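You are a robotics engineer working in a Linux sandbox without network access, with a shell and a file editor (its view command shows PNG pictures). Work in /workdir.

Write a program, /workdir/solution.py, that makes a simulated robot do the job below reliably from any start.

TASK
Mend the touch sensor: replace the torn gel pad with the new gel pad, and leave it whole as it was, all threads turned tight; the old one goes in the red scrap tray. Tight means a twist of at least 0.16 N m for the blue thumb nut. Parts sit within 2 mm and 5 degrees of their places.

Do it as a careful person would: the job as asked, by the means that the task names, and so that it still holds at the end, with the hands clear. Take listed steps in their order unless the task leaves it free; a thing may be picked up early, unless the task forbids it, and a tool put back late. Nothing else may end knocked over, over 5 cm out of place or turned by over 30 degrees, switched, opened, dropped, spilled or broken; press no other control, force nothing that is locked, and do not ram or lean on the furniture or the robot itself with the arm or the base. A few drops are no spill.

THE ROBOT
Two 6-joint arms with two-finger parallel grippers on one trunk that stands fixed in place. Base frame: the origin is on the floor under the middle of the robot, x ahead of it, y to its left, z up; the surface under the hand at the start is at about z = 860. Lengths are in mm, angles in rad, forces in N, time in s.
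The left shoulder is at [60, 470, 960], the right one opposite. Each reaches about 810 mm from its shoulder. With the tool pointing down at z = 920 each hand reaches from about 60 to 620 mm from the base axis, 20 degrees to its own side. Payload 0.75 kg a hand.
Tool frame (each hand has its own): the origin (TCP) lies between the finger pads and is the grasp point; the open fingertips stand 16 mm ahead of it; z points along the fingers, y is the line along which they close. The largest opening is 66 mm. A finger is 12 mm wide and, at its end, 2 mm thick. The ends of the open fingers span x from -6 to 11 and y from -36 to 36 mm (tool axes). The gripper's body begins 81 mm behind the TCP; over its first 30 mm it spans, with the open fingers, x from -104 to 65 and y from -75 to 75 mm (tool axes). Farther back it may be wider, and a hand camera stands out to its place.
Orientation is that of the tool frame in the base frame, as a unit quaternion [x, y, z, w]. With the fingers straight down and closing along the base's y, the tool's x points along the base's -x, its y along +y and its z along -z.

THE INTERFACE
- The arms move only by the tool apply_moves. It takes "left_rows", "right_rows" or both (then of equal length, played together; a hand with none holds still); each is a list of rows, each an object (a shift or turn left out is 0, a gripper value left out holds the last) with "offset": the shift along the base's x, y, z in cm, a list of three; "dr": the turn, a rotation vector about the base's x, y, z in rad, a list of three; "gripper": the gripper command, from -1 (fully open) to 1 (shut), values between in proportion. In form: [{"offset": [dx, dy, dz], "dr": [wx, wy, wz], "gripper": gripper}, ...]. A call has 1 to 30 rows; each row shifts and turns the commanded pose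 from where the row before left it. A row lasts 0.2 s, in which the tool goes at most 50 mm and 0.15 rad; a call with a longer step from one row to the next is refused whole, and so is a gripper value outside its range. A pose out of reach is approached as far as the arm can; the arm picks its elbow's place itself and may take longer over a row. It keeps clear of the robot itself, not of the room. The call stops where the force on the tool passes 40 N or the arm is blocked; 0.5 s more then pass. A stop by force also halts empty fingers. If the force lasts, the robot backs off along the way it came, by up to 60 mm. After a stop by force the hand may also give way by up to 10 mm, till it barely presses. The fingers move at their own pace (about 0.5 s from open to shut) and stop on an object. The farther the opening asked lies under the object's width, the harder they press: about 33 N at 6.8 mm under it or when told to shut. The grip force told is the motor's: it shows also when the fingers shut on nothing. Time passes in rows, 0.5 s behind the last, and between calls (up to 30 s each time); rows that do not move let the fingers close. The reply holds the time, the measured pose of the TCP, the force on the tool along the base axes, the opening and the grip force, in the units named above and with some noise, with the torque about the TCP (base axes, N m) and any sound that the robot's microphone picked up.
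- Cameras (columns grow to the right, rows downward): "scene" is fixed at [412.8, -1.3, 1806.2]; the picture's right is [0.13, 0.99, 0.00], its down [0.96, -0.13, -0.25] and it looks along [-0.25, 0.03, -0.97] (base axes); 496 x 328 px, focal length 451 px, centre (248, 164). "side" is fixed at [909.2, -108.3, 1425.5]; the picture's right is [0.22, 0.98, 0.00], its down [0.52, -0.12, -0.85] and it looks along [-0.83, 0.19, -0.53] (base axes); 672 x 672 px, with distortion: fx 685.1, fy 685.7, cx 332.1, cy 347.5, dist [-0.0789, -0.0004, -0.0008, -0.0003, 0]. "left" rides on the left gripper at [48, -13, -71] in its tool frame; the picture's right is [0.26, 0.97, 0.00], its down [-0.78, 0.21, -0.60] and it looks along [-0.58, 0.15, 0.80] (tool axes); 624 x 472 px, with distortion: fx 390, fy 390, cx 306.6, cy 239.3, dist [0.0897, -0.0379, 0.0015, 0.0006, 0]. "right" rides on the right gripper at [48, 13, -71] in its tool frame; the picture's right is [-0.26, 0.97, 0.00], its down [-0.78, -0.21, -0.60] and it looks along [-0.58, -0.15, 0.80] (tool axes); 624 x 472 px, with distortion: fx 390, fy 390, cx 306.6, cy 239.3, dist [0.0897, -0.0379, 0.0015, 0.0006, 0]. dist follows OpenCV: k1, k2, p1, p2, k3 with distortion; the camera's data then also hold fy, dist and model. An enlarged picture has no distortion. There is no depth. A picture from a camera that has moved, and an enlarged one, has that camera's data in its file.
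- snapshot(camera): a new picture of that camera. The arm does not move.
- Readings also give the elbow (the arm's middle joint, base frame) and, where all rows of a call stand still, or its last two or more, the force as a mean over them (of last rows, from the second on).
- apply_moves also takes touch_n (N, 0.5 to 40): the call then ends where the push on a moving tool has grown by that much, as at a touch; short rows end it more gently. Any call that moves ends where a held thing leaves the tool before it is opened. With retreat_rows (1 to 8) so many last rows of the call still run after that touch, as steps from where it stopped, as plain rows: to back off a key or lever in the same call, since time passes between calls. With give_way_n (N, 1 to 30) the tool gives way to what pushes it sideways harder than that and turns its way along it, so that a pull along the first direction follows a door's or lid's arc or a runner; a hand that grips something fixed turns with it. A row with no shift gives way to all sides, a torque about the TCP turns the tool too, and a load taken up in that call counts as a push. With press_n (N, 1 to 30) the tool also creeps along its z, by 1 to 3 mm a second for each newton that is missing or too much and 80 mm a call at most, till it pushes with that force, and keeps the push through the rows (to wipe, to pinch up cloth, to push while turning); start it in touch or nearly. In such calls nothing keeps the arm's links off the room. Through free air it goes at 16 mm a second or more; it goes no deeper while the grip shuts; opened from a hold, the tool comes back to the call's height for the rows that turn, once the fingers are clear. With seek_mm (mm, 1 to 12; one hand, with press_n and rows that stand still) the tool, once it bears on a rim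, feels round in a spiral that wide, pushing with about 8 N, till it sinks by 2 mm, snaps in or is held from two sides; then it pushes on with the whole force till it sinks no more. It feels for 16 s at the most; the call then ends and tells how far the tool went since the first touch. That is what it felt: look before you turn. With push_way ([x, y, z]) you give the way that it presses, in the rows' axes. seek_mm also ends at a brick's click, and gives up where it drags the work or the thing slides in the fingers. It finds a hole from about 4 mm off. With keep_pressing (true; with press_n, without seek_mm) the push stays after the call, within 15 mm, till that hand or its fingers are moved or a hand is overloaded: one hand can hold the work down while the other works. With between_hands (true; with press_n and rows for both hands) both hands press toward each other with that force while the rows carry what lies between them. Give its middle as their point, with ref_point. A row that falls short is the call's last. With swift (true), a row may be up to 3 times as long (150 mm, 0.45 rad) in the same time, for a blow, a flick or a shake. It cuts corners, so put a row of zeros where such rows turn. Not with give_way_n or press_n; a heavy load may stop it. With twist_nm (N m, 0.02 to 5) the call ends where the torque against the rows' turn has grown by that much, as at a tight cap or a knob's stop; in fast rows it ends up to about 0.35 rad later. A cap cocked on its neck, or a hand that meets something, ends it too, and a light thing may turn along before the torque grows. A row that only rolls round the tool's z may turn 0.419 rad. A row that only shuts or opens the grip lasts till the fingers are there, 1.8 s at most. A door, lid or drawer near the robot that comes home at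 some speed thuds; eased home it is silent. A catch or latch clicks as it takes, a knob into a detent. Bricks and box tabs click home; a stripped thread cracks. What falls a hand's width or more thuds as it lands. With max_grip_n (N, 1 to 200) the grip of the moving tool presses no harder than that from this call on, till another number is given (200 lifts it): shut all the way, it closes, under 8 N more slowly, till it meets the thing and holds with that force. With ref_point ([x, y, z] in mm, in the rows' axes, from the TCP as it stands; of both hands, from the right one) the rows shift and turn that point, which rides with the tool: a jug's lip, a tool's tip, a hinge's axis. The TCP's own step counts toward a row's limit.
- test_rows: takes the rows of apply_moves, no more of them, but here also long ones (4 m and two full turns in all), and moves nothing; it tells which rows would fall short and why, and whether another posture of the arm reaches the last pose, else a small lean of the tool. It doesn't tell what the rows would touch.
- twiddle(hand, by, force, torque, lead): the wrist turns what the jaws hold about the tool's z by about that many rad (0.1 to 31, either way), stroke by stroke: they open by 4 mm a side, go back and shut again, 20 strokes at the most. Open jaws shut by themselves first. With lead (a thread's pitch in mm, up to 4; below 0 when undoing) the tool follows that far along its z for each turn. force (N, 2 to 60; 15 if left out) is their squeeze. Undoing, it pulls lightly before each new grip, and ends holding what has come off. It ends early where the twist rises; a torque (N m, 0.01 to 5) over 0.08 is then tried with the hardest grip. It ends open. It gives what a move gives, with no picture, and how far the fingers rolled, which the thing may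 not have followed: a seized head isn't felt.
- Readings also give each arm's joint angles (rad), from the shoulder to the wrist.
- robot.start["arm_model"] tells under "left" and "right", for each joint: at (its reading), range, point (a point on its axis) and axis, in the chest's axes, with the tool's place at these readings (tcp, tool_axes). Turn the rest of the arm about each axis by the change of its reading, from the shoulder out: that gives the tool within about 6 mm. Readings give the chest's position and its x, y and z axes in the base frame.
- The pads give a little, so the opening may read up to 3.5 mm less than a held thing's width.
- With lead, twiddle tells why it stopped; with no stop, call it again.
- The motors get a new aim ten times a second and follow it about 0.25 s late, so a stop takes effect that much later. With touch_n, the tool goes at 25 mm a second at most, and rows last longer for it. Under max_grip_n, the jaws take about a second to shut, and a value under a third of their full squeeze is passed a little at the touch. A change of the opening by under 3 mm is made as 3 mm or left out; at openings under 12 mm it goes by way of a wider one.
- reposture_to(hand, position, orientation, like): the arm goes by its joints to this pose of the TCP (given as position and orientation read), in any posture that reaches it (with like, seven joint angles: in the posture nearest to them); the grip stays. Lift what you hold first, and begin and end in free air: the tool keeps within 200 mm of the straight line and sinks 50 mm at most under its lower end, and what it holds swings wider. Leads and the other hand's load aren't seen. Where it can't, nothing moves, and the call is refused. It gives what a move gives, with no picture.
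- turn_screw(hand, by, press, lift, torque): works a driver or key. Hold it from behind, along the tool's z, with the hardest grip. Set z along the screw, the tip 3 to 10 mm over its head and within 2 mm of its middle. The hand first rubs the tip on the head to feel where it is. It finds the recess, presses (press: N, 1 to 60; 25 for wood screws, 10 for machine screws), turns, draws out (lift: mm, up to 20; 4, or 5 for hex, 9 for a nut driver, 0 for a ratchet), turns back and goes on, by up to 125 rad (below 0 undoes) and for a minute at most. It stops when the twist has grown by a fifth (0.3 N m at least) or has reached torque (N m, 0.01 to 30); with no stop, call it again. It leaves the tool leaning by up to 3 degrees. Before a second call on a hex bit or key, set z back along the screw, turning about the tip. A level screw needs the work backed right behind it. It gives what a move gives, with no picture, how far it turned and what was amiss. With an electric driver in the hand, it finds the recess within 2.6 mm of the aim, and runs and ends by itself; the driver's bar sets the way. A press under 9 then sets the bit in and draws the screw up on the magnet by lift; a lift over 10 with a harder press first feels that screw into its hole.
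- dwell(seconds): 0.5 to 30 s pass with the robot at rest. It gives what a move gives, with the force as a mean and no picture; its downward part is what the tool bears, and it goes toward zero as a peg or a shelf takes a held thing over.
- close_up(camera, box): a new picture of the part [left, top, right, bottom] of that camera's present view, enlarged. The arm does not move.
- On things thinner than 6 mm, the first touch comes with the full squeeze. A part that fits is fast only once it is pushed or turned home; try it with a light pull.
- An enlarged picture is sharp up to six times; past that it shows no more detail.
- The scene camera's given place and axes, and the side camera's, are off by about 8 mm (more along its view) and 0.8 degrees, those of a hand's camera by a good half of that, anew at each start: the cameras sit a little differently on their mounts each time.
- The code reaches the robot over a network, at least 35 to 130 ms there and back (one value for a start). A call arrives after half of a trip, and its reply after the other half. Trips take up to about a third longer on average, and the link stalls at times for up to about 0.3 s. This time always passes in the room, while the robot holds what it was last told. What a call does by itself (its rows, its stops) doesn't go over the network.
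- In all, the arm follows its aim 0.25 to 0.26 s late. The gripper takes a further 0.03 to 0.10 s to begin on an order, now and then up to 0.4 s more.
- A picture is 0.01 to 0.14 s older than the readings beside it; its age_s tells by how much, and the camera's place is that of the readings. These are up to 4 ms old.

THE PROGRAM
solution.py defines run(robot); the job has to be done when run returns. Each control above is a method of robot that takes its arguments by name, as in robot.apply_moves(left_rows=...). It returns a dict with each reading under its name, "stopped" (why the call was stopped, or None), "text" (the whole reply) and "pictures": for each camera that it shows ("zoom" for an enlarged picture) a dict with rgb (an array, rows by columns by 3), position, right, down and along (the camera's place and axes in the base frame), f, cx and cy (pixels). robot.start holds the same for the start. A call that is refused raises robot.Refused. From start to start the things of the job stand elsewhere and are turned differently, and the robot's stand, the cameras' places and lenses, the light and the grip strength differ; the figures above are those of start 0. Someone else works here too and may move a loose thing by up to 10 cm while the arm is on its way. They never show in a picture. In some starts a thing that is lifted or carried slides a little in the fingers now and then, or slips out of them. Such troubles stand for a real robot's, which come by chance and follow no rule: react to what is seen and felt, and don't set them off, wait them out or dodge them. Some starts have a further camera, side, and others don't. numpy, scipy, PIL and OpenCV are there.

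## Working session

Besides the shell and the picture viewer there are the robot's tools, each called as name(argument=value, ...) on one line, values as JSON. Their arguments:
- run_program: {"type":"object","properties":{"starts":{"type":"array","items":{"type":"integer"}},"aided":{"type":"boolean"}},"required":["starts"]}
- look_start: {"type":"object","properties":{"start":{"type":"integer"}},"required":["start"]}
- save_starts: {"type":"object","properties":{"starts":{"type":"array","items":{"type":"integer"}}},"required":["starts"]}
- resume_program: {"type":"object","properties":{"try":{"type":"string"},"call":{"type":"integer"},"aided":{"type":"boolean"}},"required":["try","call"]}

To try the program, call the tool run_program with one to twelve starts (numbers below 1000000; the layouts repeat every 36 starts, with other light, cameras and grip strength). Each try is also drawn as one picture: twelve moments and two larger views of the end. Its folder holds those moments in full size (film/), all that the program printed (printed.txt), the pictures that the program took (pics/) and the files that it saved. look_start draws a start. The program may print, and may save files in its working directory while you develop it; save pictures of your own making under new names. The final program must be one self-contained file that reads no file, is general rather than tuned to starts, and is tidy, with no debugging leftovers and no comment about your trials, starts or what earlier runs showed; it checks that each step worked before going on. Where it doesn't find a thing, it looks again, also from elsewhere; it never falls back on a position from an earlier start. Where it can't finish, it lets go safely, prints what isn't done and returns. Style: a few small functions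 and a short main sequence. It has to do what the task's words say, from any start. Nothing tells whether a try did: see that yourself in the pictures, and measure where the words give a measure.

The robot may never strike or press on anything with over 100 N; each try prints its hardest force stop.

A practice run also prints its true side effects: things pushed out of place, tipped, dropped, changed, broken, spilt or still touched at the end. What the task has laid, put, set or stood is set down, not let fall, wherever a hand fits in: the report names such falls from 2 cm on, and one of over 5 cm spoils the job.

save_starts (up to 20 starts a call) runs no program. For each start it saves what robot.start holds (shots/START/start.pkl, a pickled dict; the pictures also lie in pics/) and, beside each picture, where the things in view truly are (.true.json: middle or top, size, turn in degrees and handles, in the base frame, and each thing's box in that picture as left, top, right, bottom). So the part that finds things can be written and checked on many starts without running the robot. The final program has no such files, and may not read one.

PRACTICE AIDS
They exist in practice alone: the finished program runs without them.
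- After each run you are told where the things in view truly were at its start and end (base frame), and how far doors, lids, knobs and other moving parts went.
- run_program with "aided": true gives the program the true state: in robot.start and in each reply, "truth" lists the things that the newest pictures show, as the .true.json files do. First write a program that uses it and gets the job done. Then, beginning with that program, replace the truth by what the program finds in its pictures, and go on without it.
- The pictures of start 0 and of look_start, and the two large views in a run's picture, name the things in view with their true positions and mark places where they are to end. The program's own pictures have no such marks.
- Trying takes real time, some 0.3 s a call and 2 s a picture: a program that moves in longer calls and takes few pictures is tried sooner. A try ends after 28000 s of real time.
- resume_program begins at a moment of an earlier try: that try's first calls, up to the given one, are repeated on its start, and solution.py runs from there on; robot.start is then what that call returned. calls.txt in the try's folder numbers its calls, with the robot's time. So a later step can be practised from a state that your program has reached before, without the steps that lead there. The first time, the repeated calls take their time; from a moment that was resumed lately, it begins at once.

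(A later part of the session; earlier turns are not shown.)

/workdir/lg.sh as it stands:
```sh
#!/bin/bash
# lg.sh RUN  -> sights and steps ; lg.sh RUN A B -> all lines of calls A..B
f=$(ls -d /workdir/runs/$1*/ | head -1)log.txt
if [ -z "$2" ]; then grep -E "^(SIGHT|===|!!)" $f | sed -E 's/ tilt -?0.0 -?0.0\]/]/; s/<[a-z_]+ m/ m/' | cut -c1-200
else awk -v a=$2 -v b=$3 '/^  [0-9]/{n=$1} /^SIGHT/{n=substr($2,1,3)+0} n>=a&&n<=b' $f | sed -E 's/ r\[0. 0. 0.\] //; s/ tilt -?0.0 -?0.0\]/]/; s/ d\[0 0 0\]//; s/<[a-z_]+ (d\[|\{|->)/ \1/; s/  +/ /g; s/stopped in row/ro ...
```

resume_program(try="runs/015_start0", call=249)

```text
start 0: the program ran to its end; ended at 828 s after 377 calls; force stops 0; side effects: none; picture: runs/017_start0/film.png
truly, at the start (base frame, mm): sensor body middle [323.0, 59.0, 900.0], turned -112.0 degrees; gel pad middle [405.0, 241.0, 873.0], turned -85.0 degrees; bezel middle [323.0, 59.0, 930.0], turned -112.0 degrees; blue thumb nut middle [338.0, 99.0, 940.0], turned -112.0 degrees; blue thumb nut middle [307.0, 19.0, 940.0], turned -112.0 degrees; torn gel pad middle [323.0, 59.0, 923.0], turned -112.0 degrees; red scrap tray top [298.0, -195.0, 864.0], turned -63.0 degrees; scrap tray middle [298.0, -195.0, 873.0], turned -63.0 degrees; ink pad middle [540.0, 240.0, 866.0], turned -94.0 degrees; kitchen scale tare button middle [507.0, -142.0, 879.0], slid to -0.0 (shut 0.0, open 2.0); rubber stamp middle [540.0, 100.0, 899.0], turned -82.0 degrees; stapler arm middle [551.0, 430.0, 901.0], turned to -0.0 degrees (shut 0.0, open 9.0); stapler middle [550.0, 430.0, 876.0], turned -15.0 degrees; kitchen scale middle [595.0, -90.0, 869.0], turned -92.0 degrees; mug middle [700.0, 280.0, 907.0], turned 110.0 degrees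; pen pot middle [695.0, 110.0, 909.0], turned -90.0 degrees
truly, at the end (base frame, mm): sensor body middle [326.0, 109.0, 900.0], turned -114.0 degrees; gel pad middle [327.0, 108.0, 923.0], turned -114.0 degrees; bezel middle [327.0, 109.0, 930.0], turned -114.0 degrees; blue thumb nut middle [344.0, 148.0, 940.0], turned 113.0 degrees; blue thumb nut middle [308.0, 69.0, 941.0], turned -25.0 degrees; torn gel pad middle [296.0, -197.0, 877.0], turned 148.0 degrees; red scrap tray top [298.0, -195.0, 864.0], turned -63.0 degrees; spray head middle [493.0, -686.0, 988.0], turned -90.0 degrees; stapler arm middle [551.0, 430.0, 901.0], turned to -0.0 degrees (shut 0.0, open 9.0); spray bottle middle [493.0, -700.0, 959.0], turned -90.0 degrees; scrap tray middle [298.0, -195.0, 873.0], turned -63.0 degrees; stapler middle [550.0, 430.0, 876.0], turned -15.0 degrees; ink pad middle [540.0, 240.0, 866.0], turned -94.0 degrees
truly, parts that move: kitchen scale tare button slides from 0 (shut) to 2 (open) mm: -0 at the start, -0 to -0 on the way, -0 at the end; stapler arm turns from 0 (shut) to 9 (open) degrees: -0 at the start, -0 to -0 on the way, -0 at the end
Trouble: the left hand stopped in row 1 (left hand): it sank and bears again, or is held from two sides; the commanded pose is now the measured one
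Trouble: the left hand stopped in row 8 (left hand): the torque grew by the amount asked; the commanded pose is now the measured one
Trouble: the left hand stopped in row 3 (left hand): the torque grew by the amount asked; the commanded pose is now the measured one
Trouble: the left hand stopped in row 2 (left hand): the torque grew by the amount asked; the commanded pose is now the measured one
Trouble: the left hand stopped in row 2 (left hand): the torque grew by the amount asked; the commanded pose is now the measured one
Trouble: the left hand stopped in row 3 (left hand): the torque grew by the amount asked; the commanded pose is now the measured one
Not done: tighten the second nut
```

```bash
cd /workdir; ./lg.sh 017 | cut -c1-160 | head -32; ./lg.sh 017 278 290 | cut -c1-170; grep -n -E "start_nut|comes_off" runs/017_start0/log.txt | grep -E "touch_down|stroke|comes_off<start_nut<attempt d" | cut -c1-200 | head
```

```text
=== STEP 7 put the bezel on (call 249)
SIGHT 254_bezel look_over<reach_round m [0.94] [413.1 152.8 -2.6 yaw 138.9] moved [-0.7 -1.9 -1.2] skew [-4.7 -0.4  0. ]
SIGHT 258_bezel reach_round<take m [0.82] [414.7 153.3 -1.4 yaw 137.9] moved [1.6 0.6 1.2] skew [-4.6 -0.6 -0. ]
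SIGHT 269_sensor look_over<offer m [0.82, 0.92] [322.9 59.5 -1.5 yaw 65.7] moved [-1.   1.4  0.3] skew [-3.8 -0.2  0. ] grip [ 1.7 -0.2 17.3] tilt [-0.6  1. ]
SIGHT 273_sensor offer<fit m [0.83, 0.94] [324.5 57.6 -3.2 yaw 65.7] moved [ 1.6 -1.9 -1.6] skew [-3.8 -0.3  0. ] grip [ 2.6 -0.1 17.7] tilt [0.7 0.3]
SIGHT 278_sensor offer<fit m [0.82, 0.96] [324.2 57.1 -3.2 yaw 65.5] moved [-0.3 -0.5  0. ] skew [-3.8 -0.2  0. ] grip [ 2.2 -0.1 17.7] tilt [0.3 0.4]
!! Trouble: the left hand stopped in row 1 (left hand): it sank and bears again, or is held from two sides; the commanded pose is now the measured one
SIGHT 291_sensor look_over<offer m [0.79, 0.9] [322.7 60.2 -1.6 yaw 66.0] moved [-1.5  3.2  1.5] skew [-3.7 -0.3  0. ] grip [ 3.1 -0.1 17. ] tilt [0.4 1.2]
SIGHT 295_sensor offer<fit m [0.82, 0.9] [324.3 58.1 -2.9 yaw 66.1] moved [ 1.6 -2.2 -1.3] skew [-3.7 -0.3  0. ] grip [ 2.7 -0.1 17.5] tilt [0.6 0. ]
SIGHT 302_sensor offer<fit m [0.82, 0.97] [324.0 58.1 -3.2 yaw 66.0] moved [-0.3 -0.  -0.3] skew [-4.  -0.3  0. ] grip [ 3.  -0.1 17.4] tilt [0.6 0.4]
SIGHT 313_sensor fit<attempt m [0.78] [322.8 60.2 -1.9 yaw 66.3] moved [-1.2  2.1  1.4] skew [-4.5  0.5  0. ]
SIGHT 313_seat bezel m 0.85 off [0.9 0.1 0.5] tilt [ 0.5 -1.1]
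=== STEP 8 put the first nut on (call 313)
SIGHT 317_nut look_over<reach_round m [0.93] [281.2 156.4 -3.4 yaw -49.0] moved [-2.6  0.9 -1.2] skew [-4.1  0.3  0. ]
SIGHT 321_nut reach_round<take m [0.99] [283.0 155.4 -1.6 yaw -48.9] moved [ 1.8 -1.   1.8] skew [-4.1  0.2  0. ]
SIGHT 333_sensor look_over<offer m [1.0, 0.78] [322.0 60.5 -2.0 yaw 66.5] moved [-0.8  0.3 -0.2] skew [-4.3 -0.3  0. ] grip [ 1.2  0.2 19.7] tilt [-0.4 -0.7]
SIGHT 336_sensor offer<start_nut m [1.0, 0.77] [325.2 61.3 -0.1 yaw 66.5] moved [3.2 0.8 1.9] skew [-3.6  0.8  0. ] grip [ 1.3  0.2 19.5] tilt [-0.6 -0.9]
SIGHT 339_sensor offer<start_nut m [1.0, 0.76] [324.9 61.2 0.0 yaw 66.2] moved [-0.2 -0.   0.1] skew [-3.6  0.9  0.1] grip [ 1.3  0.3 19.5] tilt [-0.6 -1. ]
=== STEP 9 put the second nut on (call 348)
SIGHT 353_nut look_over<reach_round m [0.91] [330.2 194.1 -2.4 yaw -46.5] moved [-2.7  2.8 -0.6] skew [-3.6  0.9  0. ]
SIGHT 357_nut reach_round<take m [0.96] [331.9 192.0 -1.7 yaw -46.7] moved [ 1.6 -2.1  0.7] skew [-3.6  0.8  0. ]
SIGHT 368_sensor look_over<offer m [0.99, 0.79] [321.1 61.9 -1.1 yaw 66.3] moved [-3.8  0.6 -1.1] skew [-4.1  0.2  0. ] grip [-0.8  0.1 20.1] tilt [-1.5  0.5]
SIGHT 370_sensor offer<start_nut m [0.99, 0.66] [320.2 63.5 -0.0 yaw 65.8] moved [-0.9  1.6  1.1] skew [-4.   0.7  0. ] grip [-0.8  0.1 20.1] tilt [-1.7  0.6]
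SIGHT 375_sensor offer<start_nut m [0.99, 0.67] [319.9 63.8 0.6 yaw 65.6] moved [-0.3  0.3  0.7] skew [-3.9  0.8  0. ] grip [-0.8  0.1 20.1] tilt [-1.6  0.7]
=== STEP 10 run the first nut down (call 389)
SIGHT 394_sensor look_over<reach_round m [0.82] [324.9 60.3 -1.2 yaw 67.1] moved [ 4.9 -3.4 -1.9] skew [-3.1 -0.8 -0. ]
SIGHT 397_sensor reach_round<run_down m [0.75] [326.9 62.0 -1.7 yaw 67.2] moved [ 2.   1.6 -0.4] skew [-2.4  0.   0. ]
=== STEP 11 tighten the second nut (call 424)
SIGHT 429_sensor look_over<reach_round m [0.83] [322.5 60.7 -2.0 yaw 65.2] moved [-4.4 -1.2 -0.3] skew [-3.6 -0.7 -0. ]
SIGHT 432_sensor reach_round<run_down m [0.8] [319.7 62.8 -0.8 yaw 65.0] moved [-2.8  2.1  1.2] skew [-4.1 -0.8  0. ]
!! Trouble: the left hand stopped in row 8 (left hand): the torque grew by the amount asked; the commanded pose is now the measured one
SIGHT 475_sensor look_over<reach_round m [0.77] [326.1 65.8 -1.4 yaw 62.6] moved [ 6.4  3.  -0.6] skew [-3.5 -0.3  0. ]
SIGHT 278_sensor offer<fit<attempt m [0.82, 0.96] [324.2 57.1 -3.2 yaw 65.5] moved [-0.3 -0.5 0. ] skew [-3.8 -0.2 0. ] grip [ 2.2 -0.1 17.7] tilt [0.3 0.4]
 279 t383 l offer<fit d[0. 0. 0.] r[-0.6 -0.6 -0.4] -> p[324.2 55.2 89.5] z[3.6 3.1] q-0.93 f[ 3.1 -3.9 0.3] tz0.02 w43.2 g32.8 
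 280 t384 l glide<offer d[-0.7 -0.2 -4. ] -> p[324.1 54.5 87. ] z[3.8 2.8] q-0.93 f[ 2.1 -3.6 0.7] tz0.02 w43.2 g32.7 
 281 t385 l glide<offer d[-0.6 0.3 -4. ] -> p[323.7 55.4 81.8] z[3.7 2.7] q-0.93 f[ 2.8 -3.7 3.1] tz-0.01 w43.2 g33.2 
 282 t386 l glide<offer d[-0.3 -0.3 0. ] -> p[323.7 55.3 81.7] z[3.7 2.7] q-0.93 f[ 2.1 -3.3 2. ] tz-0.05 w43.2 g32.6 
 283 t387 l touch_down<fit d[ 0. 0. -35.2]{'touch_n': 5} -> p[323.5 54.9 81.3] z[3.8 2.4] q-0.93 f[-0.7 2.1 -0.8] tz0.00 w43.2 g33.6 row 3 the force on the tool changed b
 284 t404 l fit<attempt d[0. 0. 0.]{'press_n': 8, 'seek_mm': 4} -> p[323.6 59.7 66. ] z[3.3 2. ] q-0.94 f[ 1.2 -3. 4.3] tz0.01 w43.2 g32.5 the left tool went since the fi
!! Trouble: the left hand row 1 it sank and bears again, or is held from two sides; the commanded pose is now the measured one
 286 t406 l move<rise d[ 0. 0. 64.9] -> p[324.1 58.1 119.8] z[2.7 3.2] q-0.95 f[-0.3 0.2 -4. ] tz-0.01 w43.2 g32.9 
 288 t408 r jaws<recover<attempt{'max_grip_n': 200} -> p[ 261.6 -468.9 263.2] z[1.5 4.2] q-0.04 f[-0.1 -0.2 0.3] tz0.01 w65.8 g0.0 
 289 t409 l roll<travel d[0. 0. 0.] r[-5. -3. 85.3] -> p[324.9 60. 127.6] z[3.5 4. ] q0.54 f[-1.5 2.8 -2.4] tz-0.01 w43.2 g32.6 
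 290 t411 l move<travel d[-9. 39.3 4.2] r[-1.8 0.2 3.8] -> p[315.1 98.4 128.1] z[3. 2.9] q0.57 f[ 3.3 -5.7 0.9] tz-0.04 w43.2 g32.7 
97:  344 t476 l touch_down<start_nut<attempt d[  0.    0.  -22.5] r[0. 0. 0.] {'touch_n': 5} -> p[309.1  20.8  80.7] z[ 4. -1.] q0.68 f[ 1.3 -4.6  5. ] tz0.05 w21.2 g33.0 stopped in row 6 (left hand):
98:  345 t480 l roll<stroke<start_nut d[ 0.  0. -5.] r[  11.6   -9.6 -203.5]  -> p[308.2  21.8  79.3] z[ 1.3 -1.8] q-2.90 f[-1.9  3.9 -1.8] tz0.01 w21.0 g33.1 
100:  347 t484 l comes_off<start_nut<attempt d[ 0.  0. 25.] r[0. 0. 0.]  -> p[308.2  22.9  95.8] z[ 0.9 -0.8] q-2.90 f[-0.7  2.4 -1.1] tz-0.03 w0.0 g6.2 stopped in row 9 (left hand): the held thing le
139:  385 t520 l touch_down<start_nut<attempt d[  0.    0.  -19.3] r[0. 0. 0.] {'touch_n': 5} -> p[337.4 102.3  82.1] z[5.6 1.6] q0.56 f[-0.1  0.5 -5.6] tz-0.01 w19.8 g32.9 stopped in row 4 (left hand
140:  386 t524 l roll<stroke<start_nut d[ 0.  0. -5.] r[  24.1    0.8 -195.9]  -> p[338.9 101.2  81.2] z[ 7.7 -0.4] q-2.86 f[ 4.2 -4.9  6.9] tz0.05 w19.8 g33.3 
142:  388 t529 l comes_off<start_nut<attempt d[ 0.  0. 25.] r[0. 0. 0.]  -> p[336.  103.1  93.9] z[6.6 0.8] q-2.88 f[ 0.6  0.7 -1.9] tz0.00 w10.8 g0.0 stopped in row 9 (left hand): the held thing left
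```

```bash
cd /workdir; ./lg.sh 017 | cut -c1-130 | tail -n +33 | grep -v Trouble; ./lg.sh 017 433 472 | grep -E "stroke|shut_on" | cut -c1-150;  ./lg.sh 017 484 490 | cut -c1-150; ./lg.sh 017 560 626 | grep -E "roll<(EXTRA|run)"| awk '{print $(NF-3),$(NF-2),$(NF-7)}' | tr '\n' ' '
```

```text
SIGHT 478_sensor reach_round<run_down m [0.73] [323.2 68.4 -1.2 yaw 62.7] moved [-2.9  2.6  0.2] skew [-4.3 -0.5  0. ]
SIGHT 497_sensor look_over<reach_round m [0.81] [326.0 65.7 -1.9 yaw 64.0] moved [ 2.8 -2.7 -0.8] skew [-3.6 -0.8 -0. ]
SIGHT 500_sensor reach_round<run_down m [0.7] [322.9 68.2 -1.0 yaw 63.5] moved [-3.2  2.5  1. ] skew [-4.  -1.1 -0. ]
SIGHT 520_sensor look_over<reach_round m [0.85] [325.8 65.3 -1.8 yaw 64.4] moved [ 2.9 -2.9 -0.8] skew [-3.7 -1.  -0. ]
SIGHT 523_sensor reach_round<run_down m [0.73] [323.4 68.1 -1.0 yaw 63.8] moved [-2.3  2.8  0.8] skew [-4.  -1.2 -0. ]
SIGHT 541_sensor look_over<reach_round m [0.83] [326.1 65.5 -1.9 yaw 64.1] moved [ 2.6 -2.5 -0.9] skew [-3.6 -1.  -0. ]
SIGHT 544_sensor reach_round<run_down m [0.74] [323.5 68.3 -1.1 yaw 63.5] moved [-2.6  2.8  0.8] skew [-4.  -1.2 -0. ]
!! Not done: tighten the second nut
=== END (call 558)
SIGHT 563_sensor look_over<reach_round<EXTRA m [0.49, 0.88] [332.0 106.6 -1.8 yaw 62.4] moved [ 8.5 38.3 -0.7] skew [-3.6 -0.3  0.
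SIGHT 565_sensor look_over<reach_round<EXTRA m [0.95] [330.3 107.4 -2.2 yaw 62.4] moved [-1.7  0.8 -0.4] skew [-3.7 -0.4  0. ]
SIGHT 568_sensor reach_round<EXTRA m [0.8] [332.2 106.9 -2.0 yaw 62.2] moved [ 1.9 -0.5  0.2] skew [-3.5 -0.2  0. ]
SIGHT 596_sensor look_over<reach_round<EXTRA m [0.77] [330.7 107.2 -1.8 yaw 62.6] moved [-1.5  0.2  0.2] skew [-3.6 -0.6  0. ]
SIGHT 599_sensor reach_round<EXTRA m [0.8] [328.4 109.3 -1.6 yaw 63.0] moved [-2.3  2.1  0.3] skew [-4.3 -0.8  0. ]
 442 t617 l jaws<shut_on<regrip{'max_grip_n': 200} -> p[338.3 102.2 78.6] z[3.5 0.9] q2.88 f[ 4. -5.4 -0.4] tz0.01 w21.2 g33.0 
 443 t621 l roll<stroke d[0. 0. 0.] r[ 25.9 1.9 -328.9] {'twist_nm': 0.08} -> p[336.5 104.1 77.9] z[3.8 1.5] q-2.86 f[ 1.5 -0.8 -0.1] tz0.08 w21.2 g32
 446 t627 l jaws<shut_on<regrip{'max_grip_n': 200} -> p[337.7 101.6 81.1] z[3.5 0.7] q2.86 f[ 2.9 -3.6 -0.2] tz-0.02 w20.5 g32.9 
 447 t630 l roll<stroke d[0. 0. 0.] r[ 25.9 1.9 -328. ] {'twist_nm': 0.08} -> p[340.9 102.9 80.9] z[4.4 1.1] q-2.85 f[ 6.2 -5.8 -0.4] tz0.02 w20.0 g33
 450 t636 l jaws<shut_on<regrip{'max_grip_n': 200} -> p[338.4 102.7 81.5] z[3.6 0.7] q2.87 f[ 3.2 -3.6 -0.4] tz0.00 w19.8 g32.8 
 451 t641 l roll<stroke d[0. 0. 0.] r[ 25.9 1.9 -328.4] {'twist_nm': 0.08} -> p[340.2 103.6 81.2] z[4.3 1.1] q-2.86 f[ 5.9 -6.1 0.9] tz0.05 w19.8 g32.
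 454 t646 l jaws<shut_on<regrip{'max_grip_n': 200} -> p[339. 102.3 82.6] z[3.6 0.8] q2.88 f[ 2.8 -3.4 -0.3] tz-0.01 w20.0 g32.8 
 455 t650 l roll<stroke d[0. 0. 0.] r[ 25.9 1.9 -328.8] {'twist_nm': 0.08} -> p[342.5 102.8 82. ] z[4.7 0.9] q-2.87 f[ 6.1 -4.2 -0.3] tz-0.01 w19.8 g3
 458 t656 l jaws<shut_on<regrip{'max_grip_n': 200} -> p[339.9 103.8 80.7] z[3.5 0.9] q2.87 f[ 2.9 -3.3 0.1] tz0.04 w20.2 g32.8 
 459 t660 l roll<stroke d[0. 0. 0.] r[ 25.9 1.9 -328.6] {'twist_nm': 0.08} -> p[343.6 104.9 80.4] z[4.6 1.3] q-2.86 f[ 5.6 -2.8 -0.9] tz0.03 w20.0 g32
 462 t665 l jaws<shut_on<regrip{'max_grip_n': 200} -> p[340.2 105. 79.3] z[3.5 0.7] q2.86 f[ 3.3 -3.8 0.2] tz-0.01 w19.8 g33.0 
 463 t669 l roll<stroke d[0. 0. 0.] r[ 25.8 1.9 -327.8] {'twist_nm': 0.08} -> p[343.4 105. 78.9] z[4.8 1.2] q-2.86 f[ 7.8 -7.1 0. ] tz0.01 w19.8 g33.2
 466 t674 l jaws<shut_on<regrip{'max_grip_n': 200} -> p[341.4 103.8 79.9] z[3.7 0.6] q2.88 f[ 6.1 -6.2 -0.7] tz0.00 w19.8 g32.8 
 467 t677 l roll<stroke d[0. 0. 0.] r[ 25.9 1.9 -328.8] {'twist_nm': 0.08} -> p[338.9 109.1 80.7] z[2.6 3.1] q0.31 f[ 0.1 2.8 -0.2] tz-0.03 w19.8 g33.
 484 t692 l reach_round<run_down d[0. 0. 2.] -> p[342.5 106.2 79.1] z[2.5 2.1] q0.46 f[ 0. -1.1 0.2] tz0.01 w34.8 g0.0 
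 485 t693 l jaws<regrip -> p[342.5 106.3 78.9] z[2.5 2.1] q0.46 f[-0.7 0.7 0. ] tz0.02 w34.8 g0.2 
 486 t695 l roll<regrip d[ 0. 0. -0.8] r[ -5.4 -6.1 138.2] -> p[341.2 108.1 77.1] z[1.8 4.4] q2.88 f[-3.7 4.7 -1.4] tz-0.02 w34.8 g0.0 
 487 t696 l jaws<shut_on<regrip{'max_grip_n': 200} -> p[342.4 109.4 77. ] z[1.8 4.8] q2.88 f[-1.7 2.6 -0.4] tz-0.04 w20.5 g32.9 
 488 t697 l roll<stroke d[0. 0. 0.] r[ 13. 14.5 -329.6] {'twist_nm': 0.08} -> p[343.2 109.3 77. ] z[2. 4.7] q2.56 f[ 1. -1.7 4.8] tz-0.12 w20.0 g33.2 
!! Trouble: the left hand row 3 the torque grew by the amount asked; the commanded pose is now the measured one
 490 t699 l jaws<recover<attempt{'max_grip_n': 200} -> p[342.2 109. 77.1] z[1.8 4.6] q2.57 f[-1.7 1.5 0.1] tz-0.01 w33.0 g0.1 
0.1] tz-0.05 2.8] 1.1] tz0.00 2.9] -0.4] tz-0.07 2.9] -0.1] tz-0.04 ] 0.7] tz-0.02 2.9] 1.2] tz-0.08 2.9] ] tz-0.03 q0.41 0.1] tz-0.02 2.7] 6.6] tz-0.03 2.6] 3.9] tz-0.03 2.6] 6.2] tz-0.02 2.4] 1.8] tz-0.02 2.3] 0.4] tz-0.04 2.4] 6.4] tz-0.07 2.2] 2.7] tz-0.06 3.8] 1.8] tz-0.06 3.7] 1.1] tz-0.09 3.8] 0.5] tz-0.04 3.7] 1.5] tz-0.09 3.7] 1.4] tz-0.10 3.6] 1.1] tz-0.10 3.7] 2.4] tz-0.07 3.6] 4.3] tz-0.04 3.6] ] tz-0.04 q0.59 3.6] tz-0.06 3.3] 2.7] tz-0.04 3.3] 6.8] tz0.01 3.3] 7.4] tz-0.04 3.3] 
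```

```bash
cd /workdir; cat src/a_geometry.py src/b_view.py
```

```text
"""Replace the touch sensor's torn gel pad: open the sensor, scrap the old pad, fit the new one, close it tight."""
from contextlib import suppress

import cv2
import numpy as np
from scipy.spatial.transform import Rotation

inv, norm = np.linalg.inv, np.linalg.norm
TABLE = 860.0
TIP = 16.0
DOWN = np.diag([-1.0, 1.0, -1.0])
MATCH = 0.5
PITCH, THREAD, ROLL, TIGHT = 1.0, 6.0, 2.88, 0.24


class Mishap(Exception):
    """A step did not work out and may be tried again."""


# ---------------------------------------------------------------- geometry

def turn(vector):
    return Rotation.from_rotvec(vector).as_matrix()


def pose(position=(0, 0, 0), rotation=np.eye(3)):
    T = np.eye(4)
    T[:3, :3], T[:3, 3] = rotation, position
    return T


def level(position=(0, 0, 0), yaw=0.0):
    return pose(position, turn([0, 0, yaw]))


def yaw_of(T):
    return np.arctan2(T[1, 0], T[0, 0])


def apply(T, points):
    return np.asarray(points, float) @ T[:3, :3].T + T[:3, 3]


def shifted(T, step):
    """T moved by a shift and, if six numbers are given, turned about its own origin."""
    return pose(T[:3, 3] + step[:3], turn(step[3:]) @ T[:3, :3] if len(step) > 3 else T[:3, :3])


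def raised(T, height):
    return shifted(T, [0, 0, height])


def step_to(goal, T):
    return np.r_[goal[:3, 3] - T[:3, 3], Rotation.from_matrix(goal[:3, :3] @ T[:3, :3].T).as_rotvec()]


def apart(A, B):
    return norm(A[:2, 3] - B[:2, 3])


def tool_at(T, height, yaw=0.0):
    """The tool pointing down on a frame, with its fingertips this high over the origin."""
    return T @ level((0, 0, height + TIP), yaw) @ pose(rotation=DOWN)


def grid(*axes):
    return np.stack(np.meshgrid(*axes), -1).reshape(-1, len(axes))


def spread(reach, pitch):
    run = np.arange(-reach, reach + 0.01, pitch)
    return grid(run, run, [0.0])


# ---------------------------------------------------------------- shapes

def box(length, width, radius=0.0):
    angle = np.linspace(0, np.pi / 2, 4 if radius else 1)
    corner = np.c_[length / 2 - radius + radius * np.cos(angle), width / 2 - radius + radius * np.sin(angle)]
    return np.vstack([corner, (corner * [-1, 1])[::-1], -corner, (corner * [1, -1])[::-1]])


def disc(diameter, x=0.0):
    angle = np.arange(24) * np.pi / 12
    return np.c_[x + diameter / 2 * np.cos(angle), diameter / 2 * np.sin(angle)]


class Prism:
    """A convex outline between two heights; `shown` names its top, bottom and upright edges that can be seen."""

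    def __init__(self, outline, bottom, top, shown="tbu", solid=True):
        self.outline, self.bottom, self.top, self.shown, self.solid = outline, bottom, top, shown, solid
        sides = np.roll(outline, -1, 0) - outline
        self.run = np.r_[0, np.cumsum(norm(sides, axis=1))]
        self.way = np.c_[sides / norm(sides, axis=1)[:, None], np.zeros(len(sides))]
        self.normal = np.vstack([np.cross(self.way, [0, 0, 1]), [0, 0, 1], [0, 0, -1]])
        self.offset = np.r_[(self.normal[:-2, :2] * outline).sum(1), top, -bottom]
        self.corners = np.vstack([np.c_[outline, np.full(len(outline), z)] for z in (bottom, top)])

    def moved(self, x, y, z):
        return Prism(self.outline + [x, y], self.bottom + z, self.top + z, self.shown, self.solid)

    def edges(self, eye, gap):
        """Rows of point and direction along the edges that face the eye."""
        facing = (self.normal @ eye > self.offset)[:-2]
        run = np.arange(gap / 2, self.run[-1], gap)
        side = np.searchsorted(self.run, run) - 1
        ring = np.c_[self.corners[side] + self.way[side] * (run - self.run[side])[:, None], self.way[side]]
        rows = [np.zeros((0, 6))]
        if "t" in self.shown:
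            rows.append(ring + [0, 0, self.top - self.bottom, 0, 0, 0])
        if "b" in self.shown:
            rows.append(ring[facing[side]])
        if "u" in self.shown:
            for x, y in self.outline[facing != np.roll(facing, 1)]:
                rows += [[x, y, z, 0, 0, 1] for z in np.arange(self.bottom + gap / 2, self.top, gap)]
        return np.vstack(rows)

    def depth(self, points, margin):
        return (self.offset + margin - points @ self.normal.T).min(1).clip(min=0).sum()

    def hides(self, eye, points):
        rate = (points - eye) @ self.normal.T + 1e-9
        cut = (self.offset - 0.2 - self.normal @ eye) / rate
        return self.solid & (np.where(rate < 0, cut, 0).max(1) < np.where(rate > 0, cut, 1).min(1).clip(max=1))


class Finger:
    """One finger's outline in the tool frame, as the hand's camera sees it."""
    solid = True

    def __init__(self, side, opening):
        tip = np.array([[-1.2, 0, TIP], [8.6, 0, TIP], [8.6, 2.07, TIP], [-1.2, 2.07, TIP]])
        root = tip + 45 * np.array([[-0.37, 0.104, -1], [0.204, 0.104, -1], [0.204, 0.438, -1], [-0.37, 0.438, -1]])
        self.corners = (np.vstack([tip, root]) + [0, opening / 2, 0]) * [1, side, 1]

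    def edges(self, eye, gap):
        rows = []
        for a, b, part in ((0, 1, 0.9), (0, 4, 0.8), (2, 6, 0.55)):
            length = norm(self.corners[b] - self.corners[a])
            way = (self.corners[b] - self.corners[a]) / length
            rows += [np.r_[self.corners[a] + way * run, way] for run in np.arange(1.2, part * length, gap)]
        return np.array(rows)

    def hides(self, eye, points):
        return np.zeros(len(points), bool)


def fingers(opening):
    return [Finger(-1, opening), Finger(1, opening)]


def hand_hull(opening):
    """Points on the outside of the fingers, the camera and the gripper's body, in the tool frame."""
    jaws = [[x, side * (opening / 2 + 2 + 0.44 * h), TIP - h]
            for h in range(0, 91, 15) for x in (-2 - 0.37 * h, 0, 9 + 0.2 * h) for side in (-1, 1)]
    camera = [[x, y, z] for x, z in ((32, -56), (55, -68), (80, -82)) for y in (-36, -12, 12, 36)]
    return np.vstack([jaws, camera, grid(np.linspace(-104, 65, 7), np.linspace(-75, 75, 6), [-81])])


STUD = 43.0
STUDS = {x: [Prism(disc(5.9, x), 64.6, 80, "u"), Prism(disc(3.9, x), 80, 81, "t")] for x in (-STUD, STUD)}
BODY = [Prism(box(123.3, 83.3), 0, 17.9, "t"), Prism(box(49.7, 43.7, 2), 20.3, 55.6),
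        Prism(box(37, 31.1), 50, 55.6, "t", False), *[Prism(disc(11, x), 20, 64.6, "tu") for x in STUDS],
        *STUDS[-STUD], *STUDS[STUD]]
NUT = [Prism(disc(21.8), 4.3, 13), Prism(disc(6.4), 0, 13, "t", False)]
BEZEL = [Prism(box(109.8, 43.8, 12), -0.3, 7.4), Prism(box(26.3, 21.2), 0, 7.4, "t", False),
         *[Prism(disc(7.4, x), 0, 7.4, "t", False) for x in STUDS]]
PAD = [Prism(box(36.1, 30.1), 1.7, 15.7), Prism(box(25.5, 19.9, 2), 15.7, 25.4, "tu")]
TRAY = [Prism(box(110, 85, 8), 0, 26, "t"), Prism(box(104, 79, 5), 4, 26, "t", False)]

# Lowest and highest hue, saturation and value; the hue is OpenCV's, plus 20 so that red does not wrap.
GREEN, BLUE, RED = ((80, 100, 35), (115, 255, 255)), ((122, 155, 45), (135, 255, 255)), ((12, 115, 60), (24, 255, 255))
PALE_BLUE, GREY, WOOD = ((120, 55, 60), (134, 175, 255)), ((0, 0, 45), (180, 70, 255)), ((28, 50, 60), (45, 255, 255))


# ---------------------------------------------------------------- seeing

def camera_place(picture):
    axes = np.array([picture["right"], picture["down"], picture["along"]]).T
    return pose(picture["position"], Rotation.from_matrix(axes).as_matrix())


def coloured(rgb, colour):
    hsv = cv2.cvtColor(rgb, cv2.COLOR_RGB2HSV)
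    hsv[..., 0] = (hsv[..., 0] + 20) % 180
    return cv2.inRange(hsv, *colour) // 255


class View:
    """A picture, with the pose of the camera that took it."""

    def __init__(self, picture, place):
        self.rgb, self.place = picture["rgb"], place
        self.focal = np.array([picture["f"], picture.get("fy", picture["f"])])
        self.centre = np.array([picture["cx"], picture["cy"]]) - 0.5
        self.distortion = np.array(picture.get("dist", np.zeros(5)), float)
        self.tone = cv2.GaussianBlur(np.log(self.rgb.astype(np.float32) + 15), (0, 0), 0.7)
        self.free = np.ones(self.rgb.shape[:2], np.uint8)

    def project(self, points):
        local = apply(inv(self.place), points)
        x, y = np.moveaxis(local[..., :2] / local[..., 2:].clip(min=5), -1, 0)
        k1, k2, p1, p2, k3 = self.distortion
        r = np.minimum(x * x + y * y, 1.5)
        gain = 1 + k1 * r + k2 * r ** 2 + k3 * r ** 3
        bent = [x * gain + 2 * p1 * x * y + p2 * (r + 2 * x * x), y * gain + p1 * (r + 2 * y * y) + 2 * p2 * x * y]
        return np.stack(bent, -1) * self.focal + self.centre

    def on_plane(self, pixels, z):
        flat = (np.asarray(pixels, float) - self.centre) / self.focal
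        flat = cv2.undistortPoints(flat.reshape(-1, 1, 2), np.eye(3), self.distortion).reshape(-1, 2)
        rays = np.c_[flat, np.ones(len(flat))] @ self.place[:3, :3].T
        return self.place[:3, 3] + rays * (z - self.place[2, 3]) / rays[:, 2:].clip(max=-0.01)

    def read(self, image, pixels, outside=cv2.BORDER_REPLICATE):
        pixels = pixels.astype(np.float32)
        return cv2.remap(image, pixels[..., 0], pixels[..., 1], cv2.INTER_LINEAR, borderMode=outside)

    def region(self, points):
        hull = cv2.convexHull(self.project(points).clip(-9999, 9999).astype(np.int32))
        return cv2.fillConvexPoly(np.zeros_like(self.free), hull, 1)

    def cover(self, shape, T, margin=3):
        """Leave out of later fits what this shape hides; through its holes the view stays free."""
        hidden = np.zeros_like(self.free)
        for part in shape:
            corners = apply(T, part.corners)
            if part.solid:
                hidden |= self.region(corners)
            else:
                hidden &= 1 - np.minimum(*map(self.region, np.split(corners, 2)))
        self.free &= 1 - cv2.dilate(hidden, np.ones((2 * margin + 1,) * 2))

    def patches(self, colour, size, z):
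        """Level poses of the patches of this colour and about this size at height z, the likeliest first."""
        smooth = cv2.medianBlur(self.rgb, 3)
        mask, wood, found = coloured(smooth, colour) * self.free, coloured(smooth, WOOD), []
        for contour in cv2.findContours(mask, cv2.RETR_EXTERNAL, cv2.CHAIN_APPROX_NONE)[0]:
            if len(contour) > 12:
                middle, sides, angle = cv2.minAreaRect(self.on_plane(contour[:, 0], z)[:, :2].astype(np.float32))
                T = level((*middle, z), np.radians(angle + 90 * (sides[1] > sides[0])))
                misfit = abs(np.log((np.sort(sides)[::-1] + 1) / size)).max()
                on_wood = self.read(wood, self.project(apply(T, np.c_[disc(size[0] + 45), np.zeros(24)]))[None]).mean()
                if misfit < 0.55 and on_wood > 0.3 and middle[0] < 600:
                    found.append((misfit - on_wood, T))
        return [T for _, T in sorted(found, key=lambda item: item[0])]

    def outline(self, shape, T, gap):
        """The shape's edge points in its own frame, their pixels, the normals there, and which are in sight."""
        eye = apply(inv(T), self.place[:3, 3])
        rows = np.vstack([part.edges(eye, gap) for part in shape])
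        rows = rows[~np.any([part.hides(eye, rows[:, :3]) for part in shape], 0)]
        pixels = self.project(apply(T, rows[:, :3]))
        way = self.project(apply(T, rows[:, :3] + 0.1 * rows[:, 3:])) - pixels
        normals = way[:, ::-1] * [-1, 1] / (norm(way, axis=1)[:, None] + 1e-9)
        return rows[:, :3], pixels, normals, self.read(self.free, pixels[None], cv2.BORDER_CONSTANT)[0] > 0

    def edge_near(self, pixels, normals, span):
        """Offset and strength of the best edge within span pixels along each normal."""
        run = np.arange(-span - 1, span + 1.1, 0.5)
        line, along = pixels[:, None] + normals[:, None] * run[:, None], normals[:, None, ::-1] * [1, -1]
        profile = np.mean([self.read(self.tone, line + k * along) for k in (-1.5, 0, 1.5)], 0)
        rise = norm(profile[:, 2:] - profile[:, :-2], axis=2)
        before, at, after, run = rise[:, :-2], rise[:, 1:-1], rise[:, 2:], run[2:-2]
        score = (at >= np.maximum(before, after)) * np.minimum(at, 0.12 + 0.2 * at) * np.exp(-0.8 * (run / span) ** 2)
        best = np.arange(len(pixels)), score.argmax(1)
        fine = 0.25 * (before - after)[best] / np.minimum((before - 2 * at + after)[best], -1e-6)
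        return run[best[1]] + fine.clip(-0.5, 0.5), at[best] * (score[best] > 0)

    def search(self, shape, starts, shifts, keep=3):
        """The few shifted starts whose outline lies best on the picture's edges."""
        soft = cv2.GaussianBlur(self.tone, (0, 0), 1.5)
        found = []
        for start in starts:
            points, _, normals, _ = self.outline(shape, start, 3.0)
            pixels = self.project(apply(start, points) + shifts[:, None])
            contrast = norm(self.read(soft, pixels + 3 * normals) - self.read(soft, pixels - 3 * normals), axis=2)
            score = np.where(self.read(self.free, pixels, cv2.BORDER_CONSTANT), contrast.clip(max=0.5), 0.15).mean(1)
            found += [(score[i], shifted(start, shifts[i])) for i in np.argsort(-score)[:keep]]
        return [T for _, T in sorted(found, key=lambda item: -item[0])[:keep]]

    def fit(self, shape, start, doubt, spans):
        """Pull the outline onto the picture's edges; gives the pose and the share of the outline that matches."""
        change, prior = np.zeros(6), np.diag(1 / np.square(doubt))
        for span in spans:
            T = shifted(start, change)
            points, pixels, normals, seen = self.outline(shape, T, 1.2)
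            if seen.sum() < 20:
                return T, 0.0
            points, pixels, normals = points[seen], pixels[seen], normals[seen]
            offset, strength = self.edge_near(pixels, normals, span)
            trust = ((strength - 0.03) / 0.08).clip(0, 1)
            slope = np.stack([((self.project(apply(shifted(T, d), points)) - pixels) * normals).sum(1) / d.sum()
                              for d in np.diag([0.01] * 3 + [1e-4] * 3)], 1)
            for width in np.geomspace(span, max(span / 5, 0.6), 6):
                weight = trust / (1 + (offset / width) ** 2) ** 2 / (2 * width) ** 2
                step = np.linalg.solve(slope.T @ (slope * weight[:, None]) + prior,
                                       slope.T @ (weight * offset) - prior @ change)
                change, offset = change + step, offset - slope @ step
        return shifted(start, change), np.sum((abs(offset) < 1) & (trust > 0.3)) / max(len(points), 50 + 0.1 * len(seen))

    def locate(self, shape, starts, shifts, doubt, spans=(5, 3, 2)):
        fits = [self.fit(shape, start, doubt, spans) for start in self.search(shape, starts, shifts) + starts[:1]]
        return max(fits, key=lambda fit: fit[1])
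```

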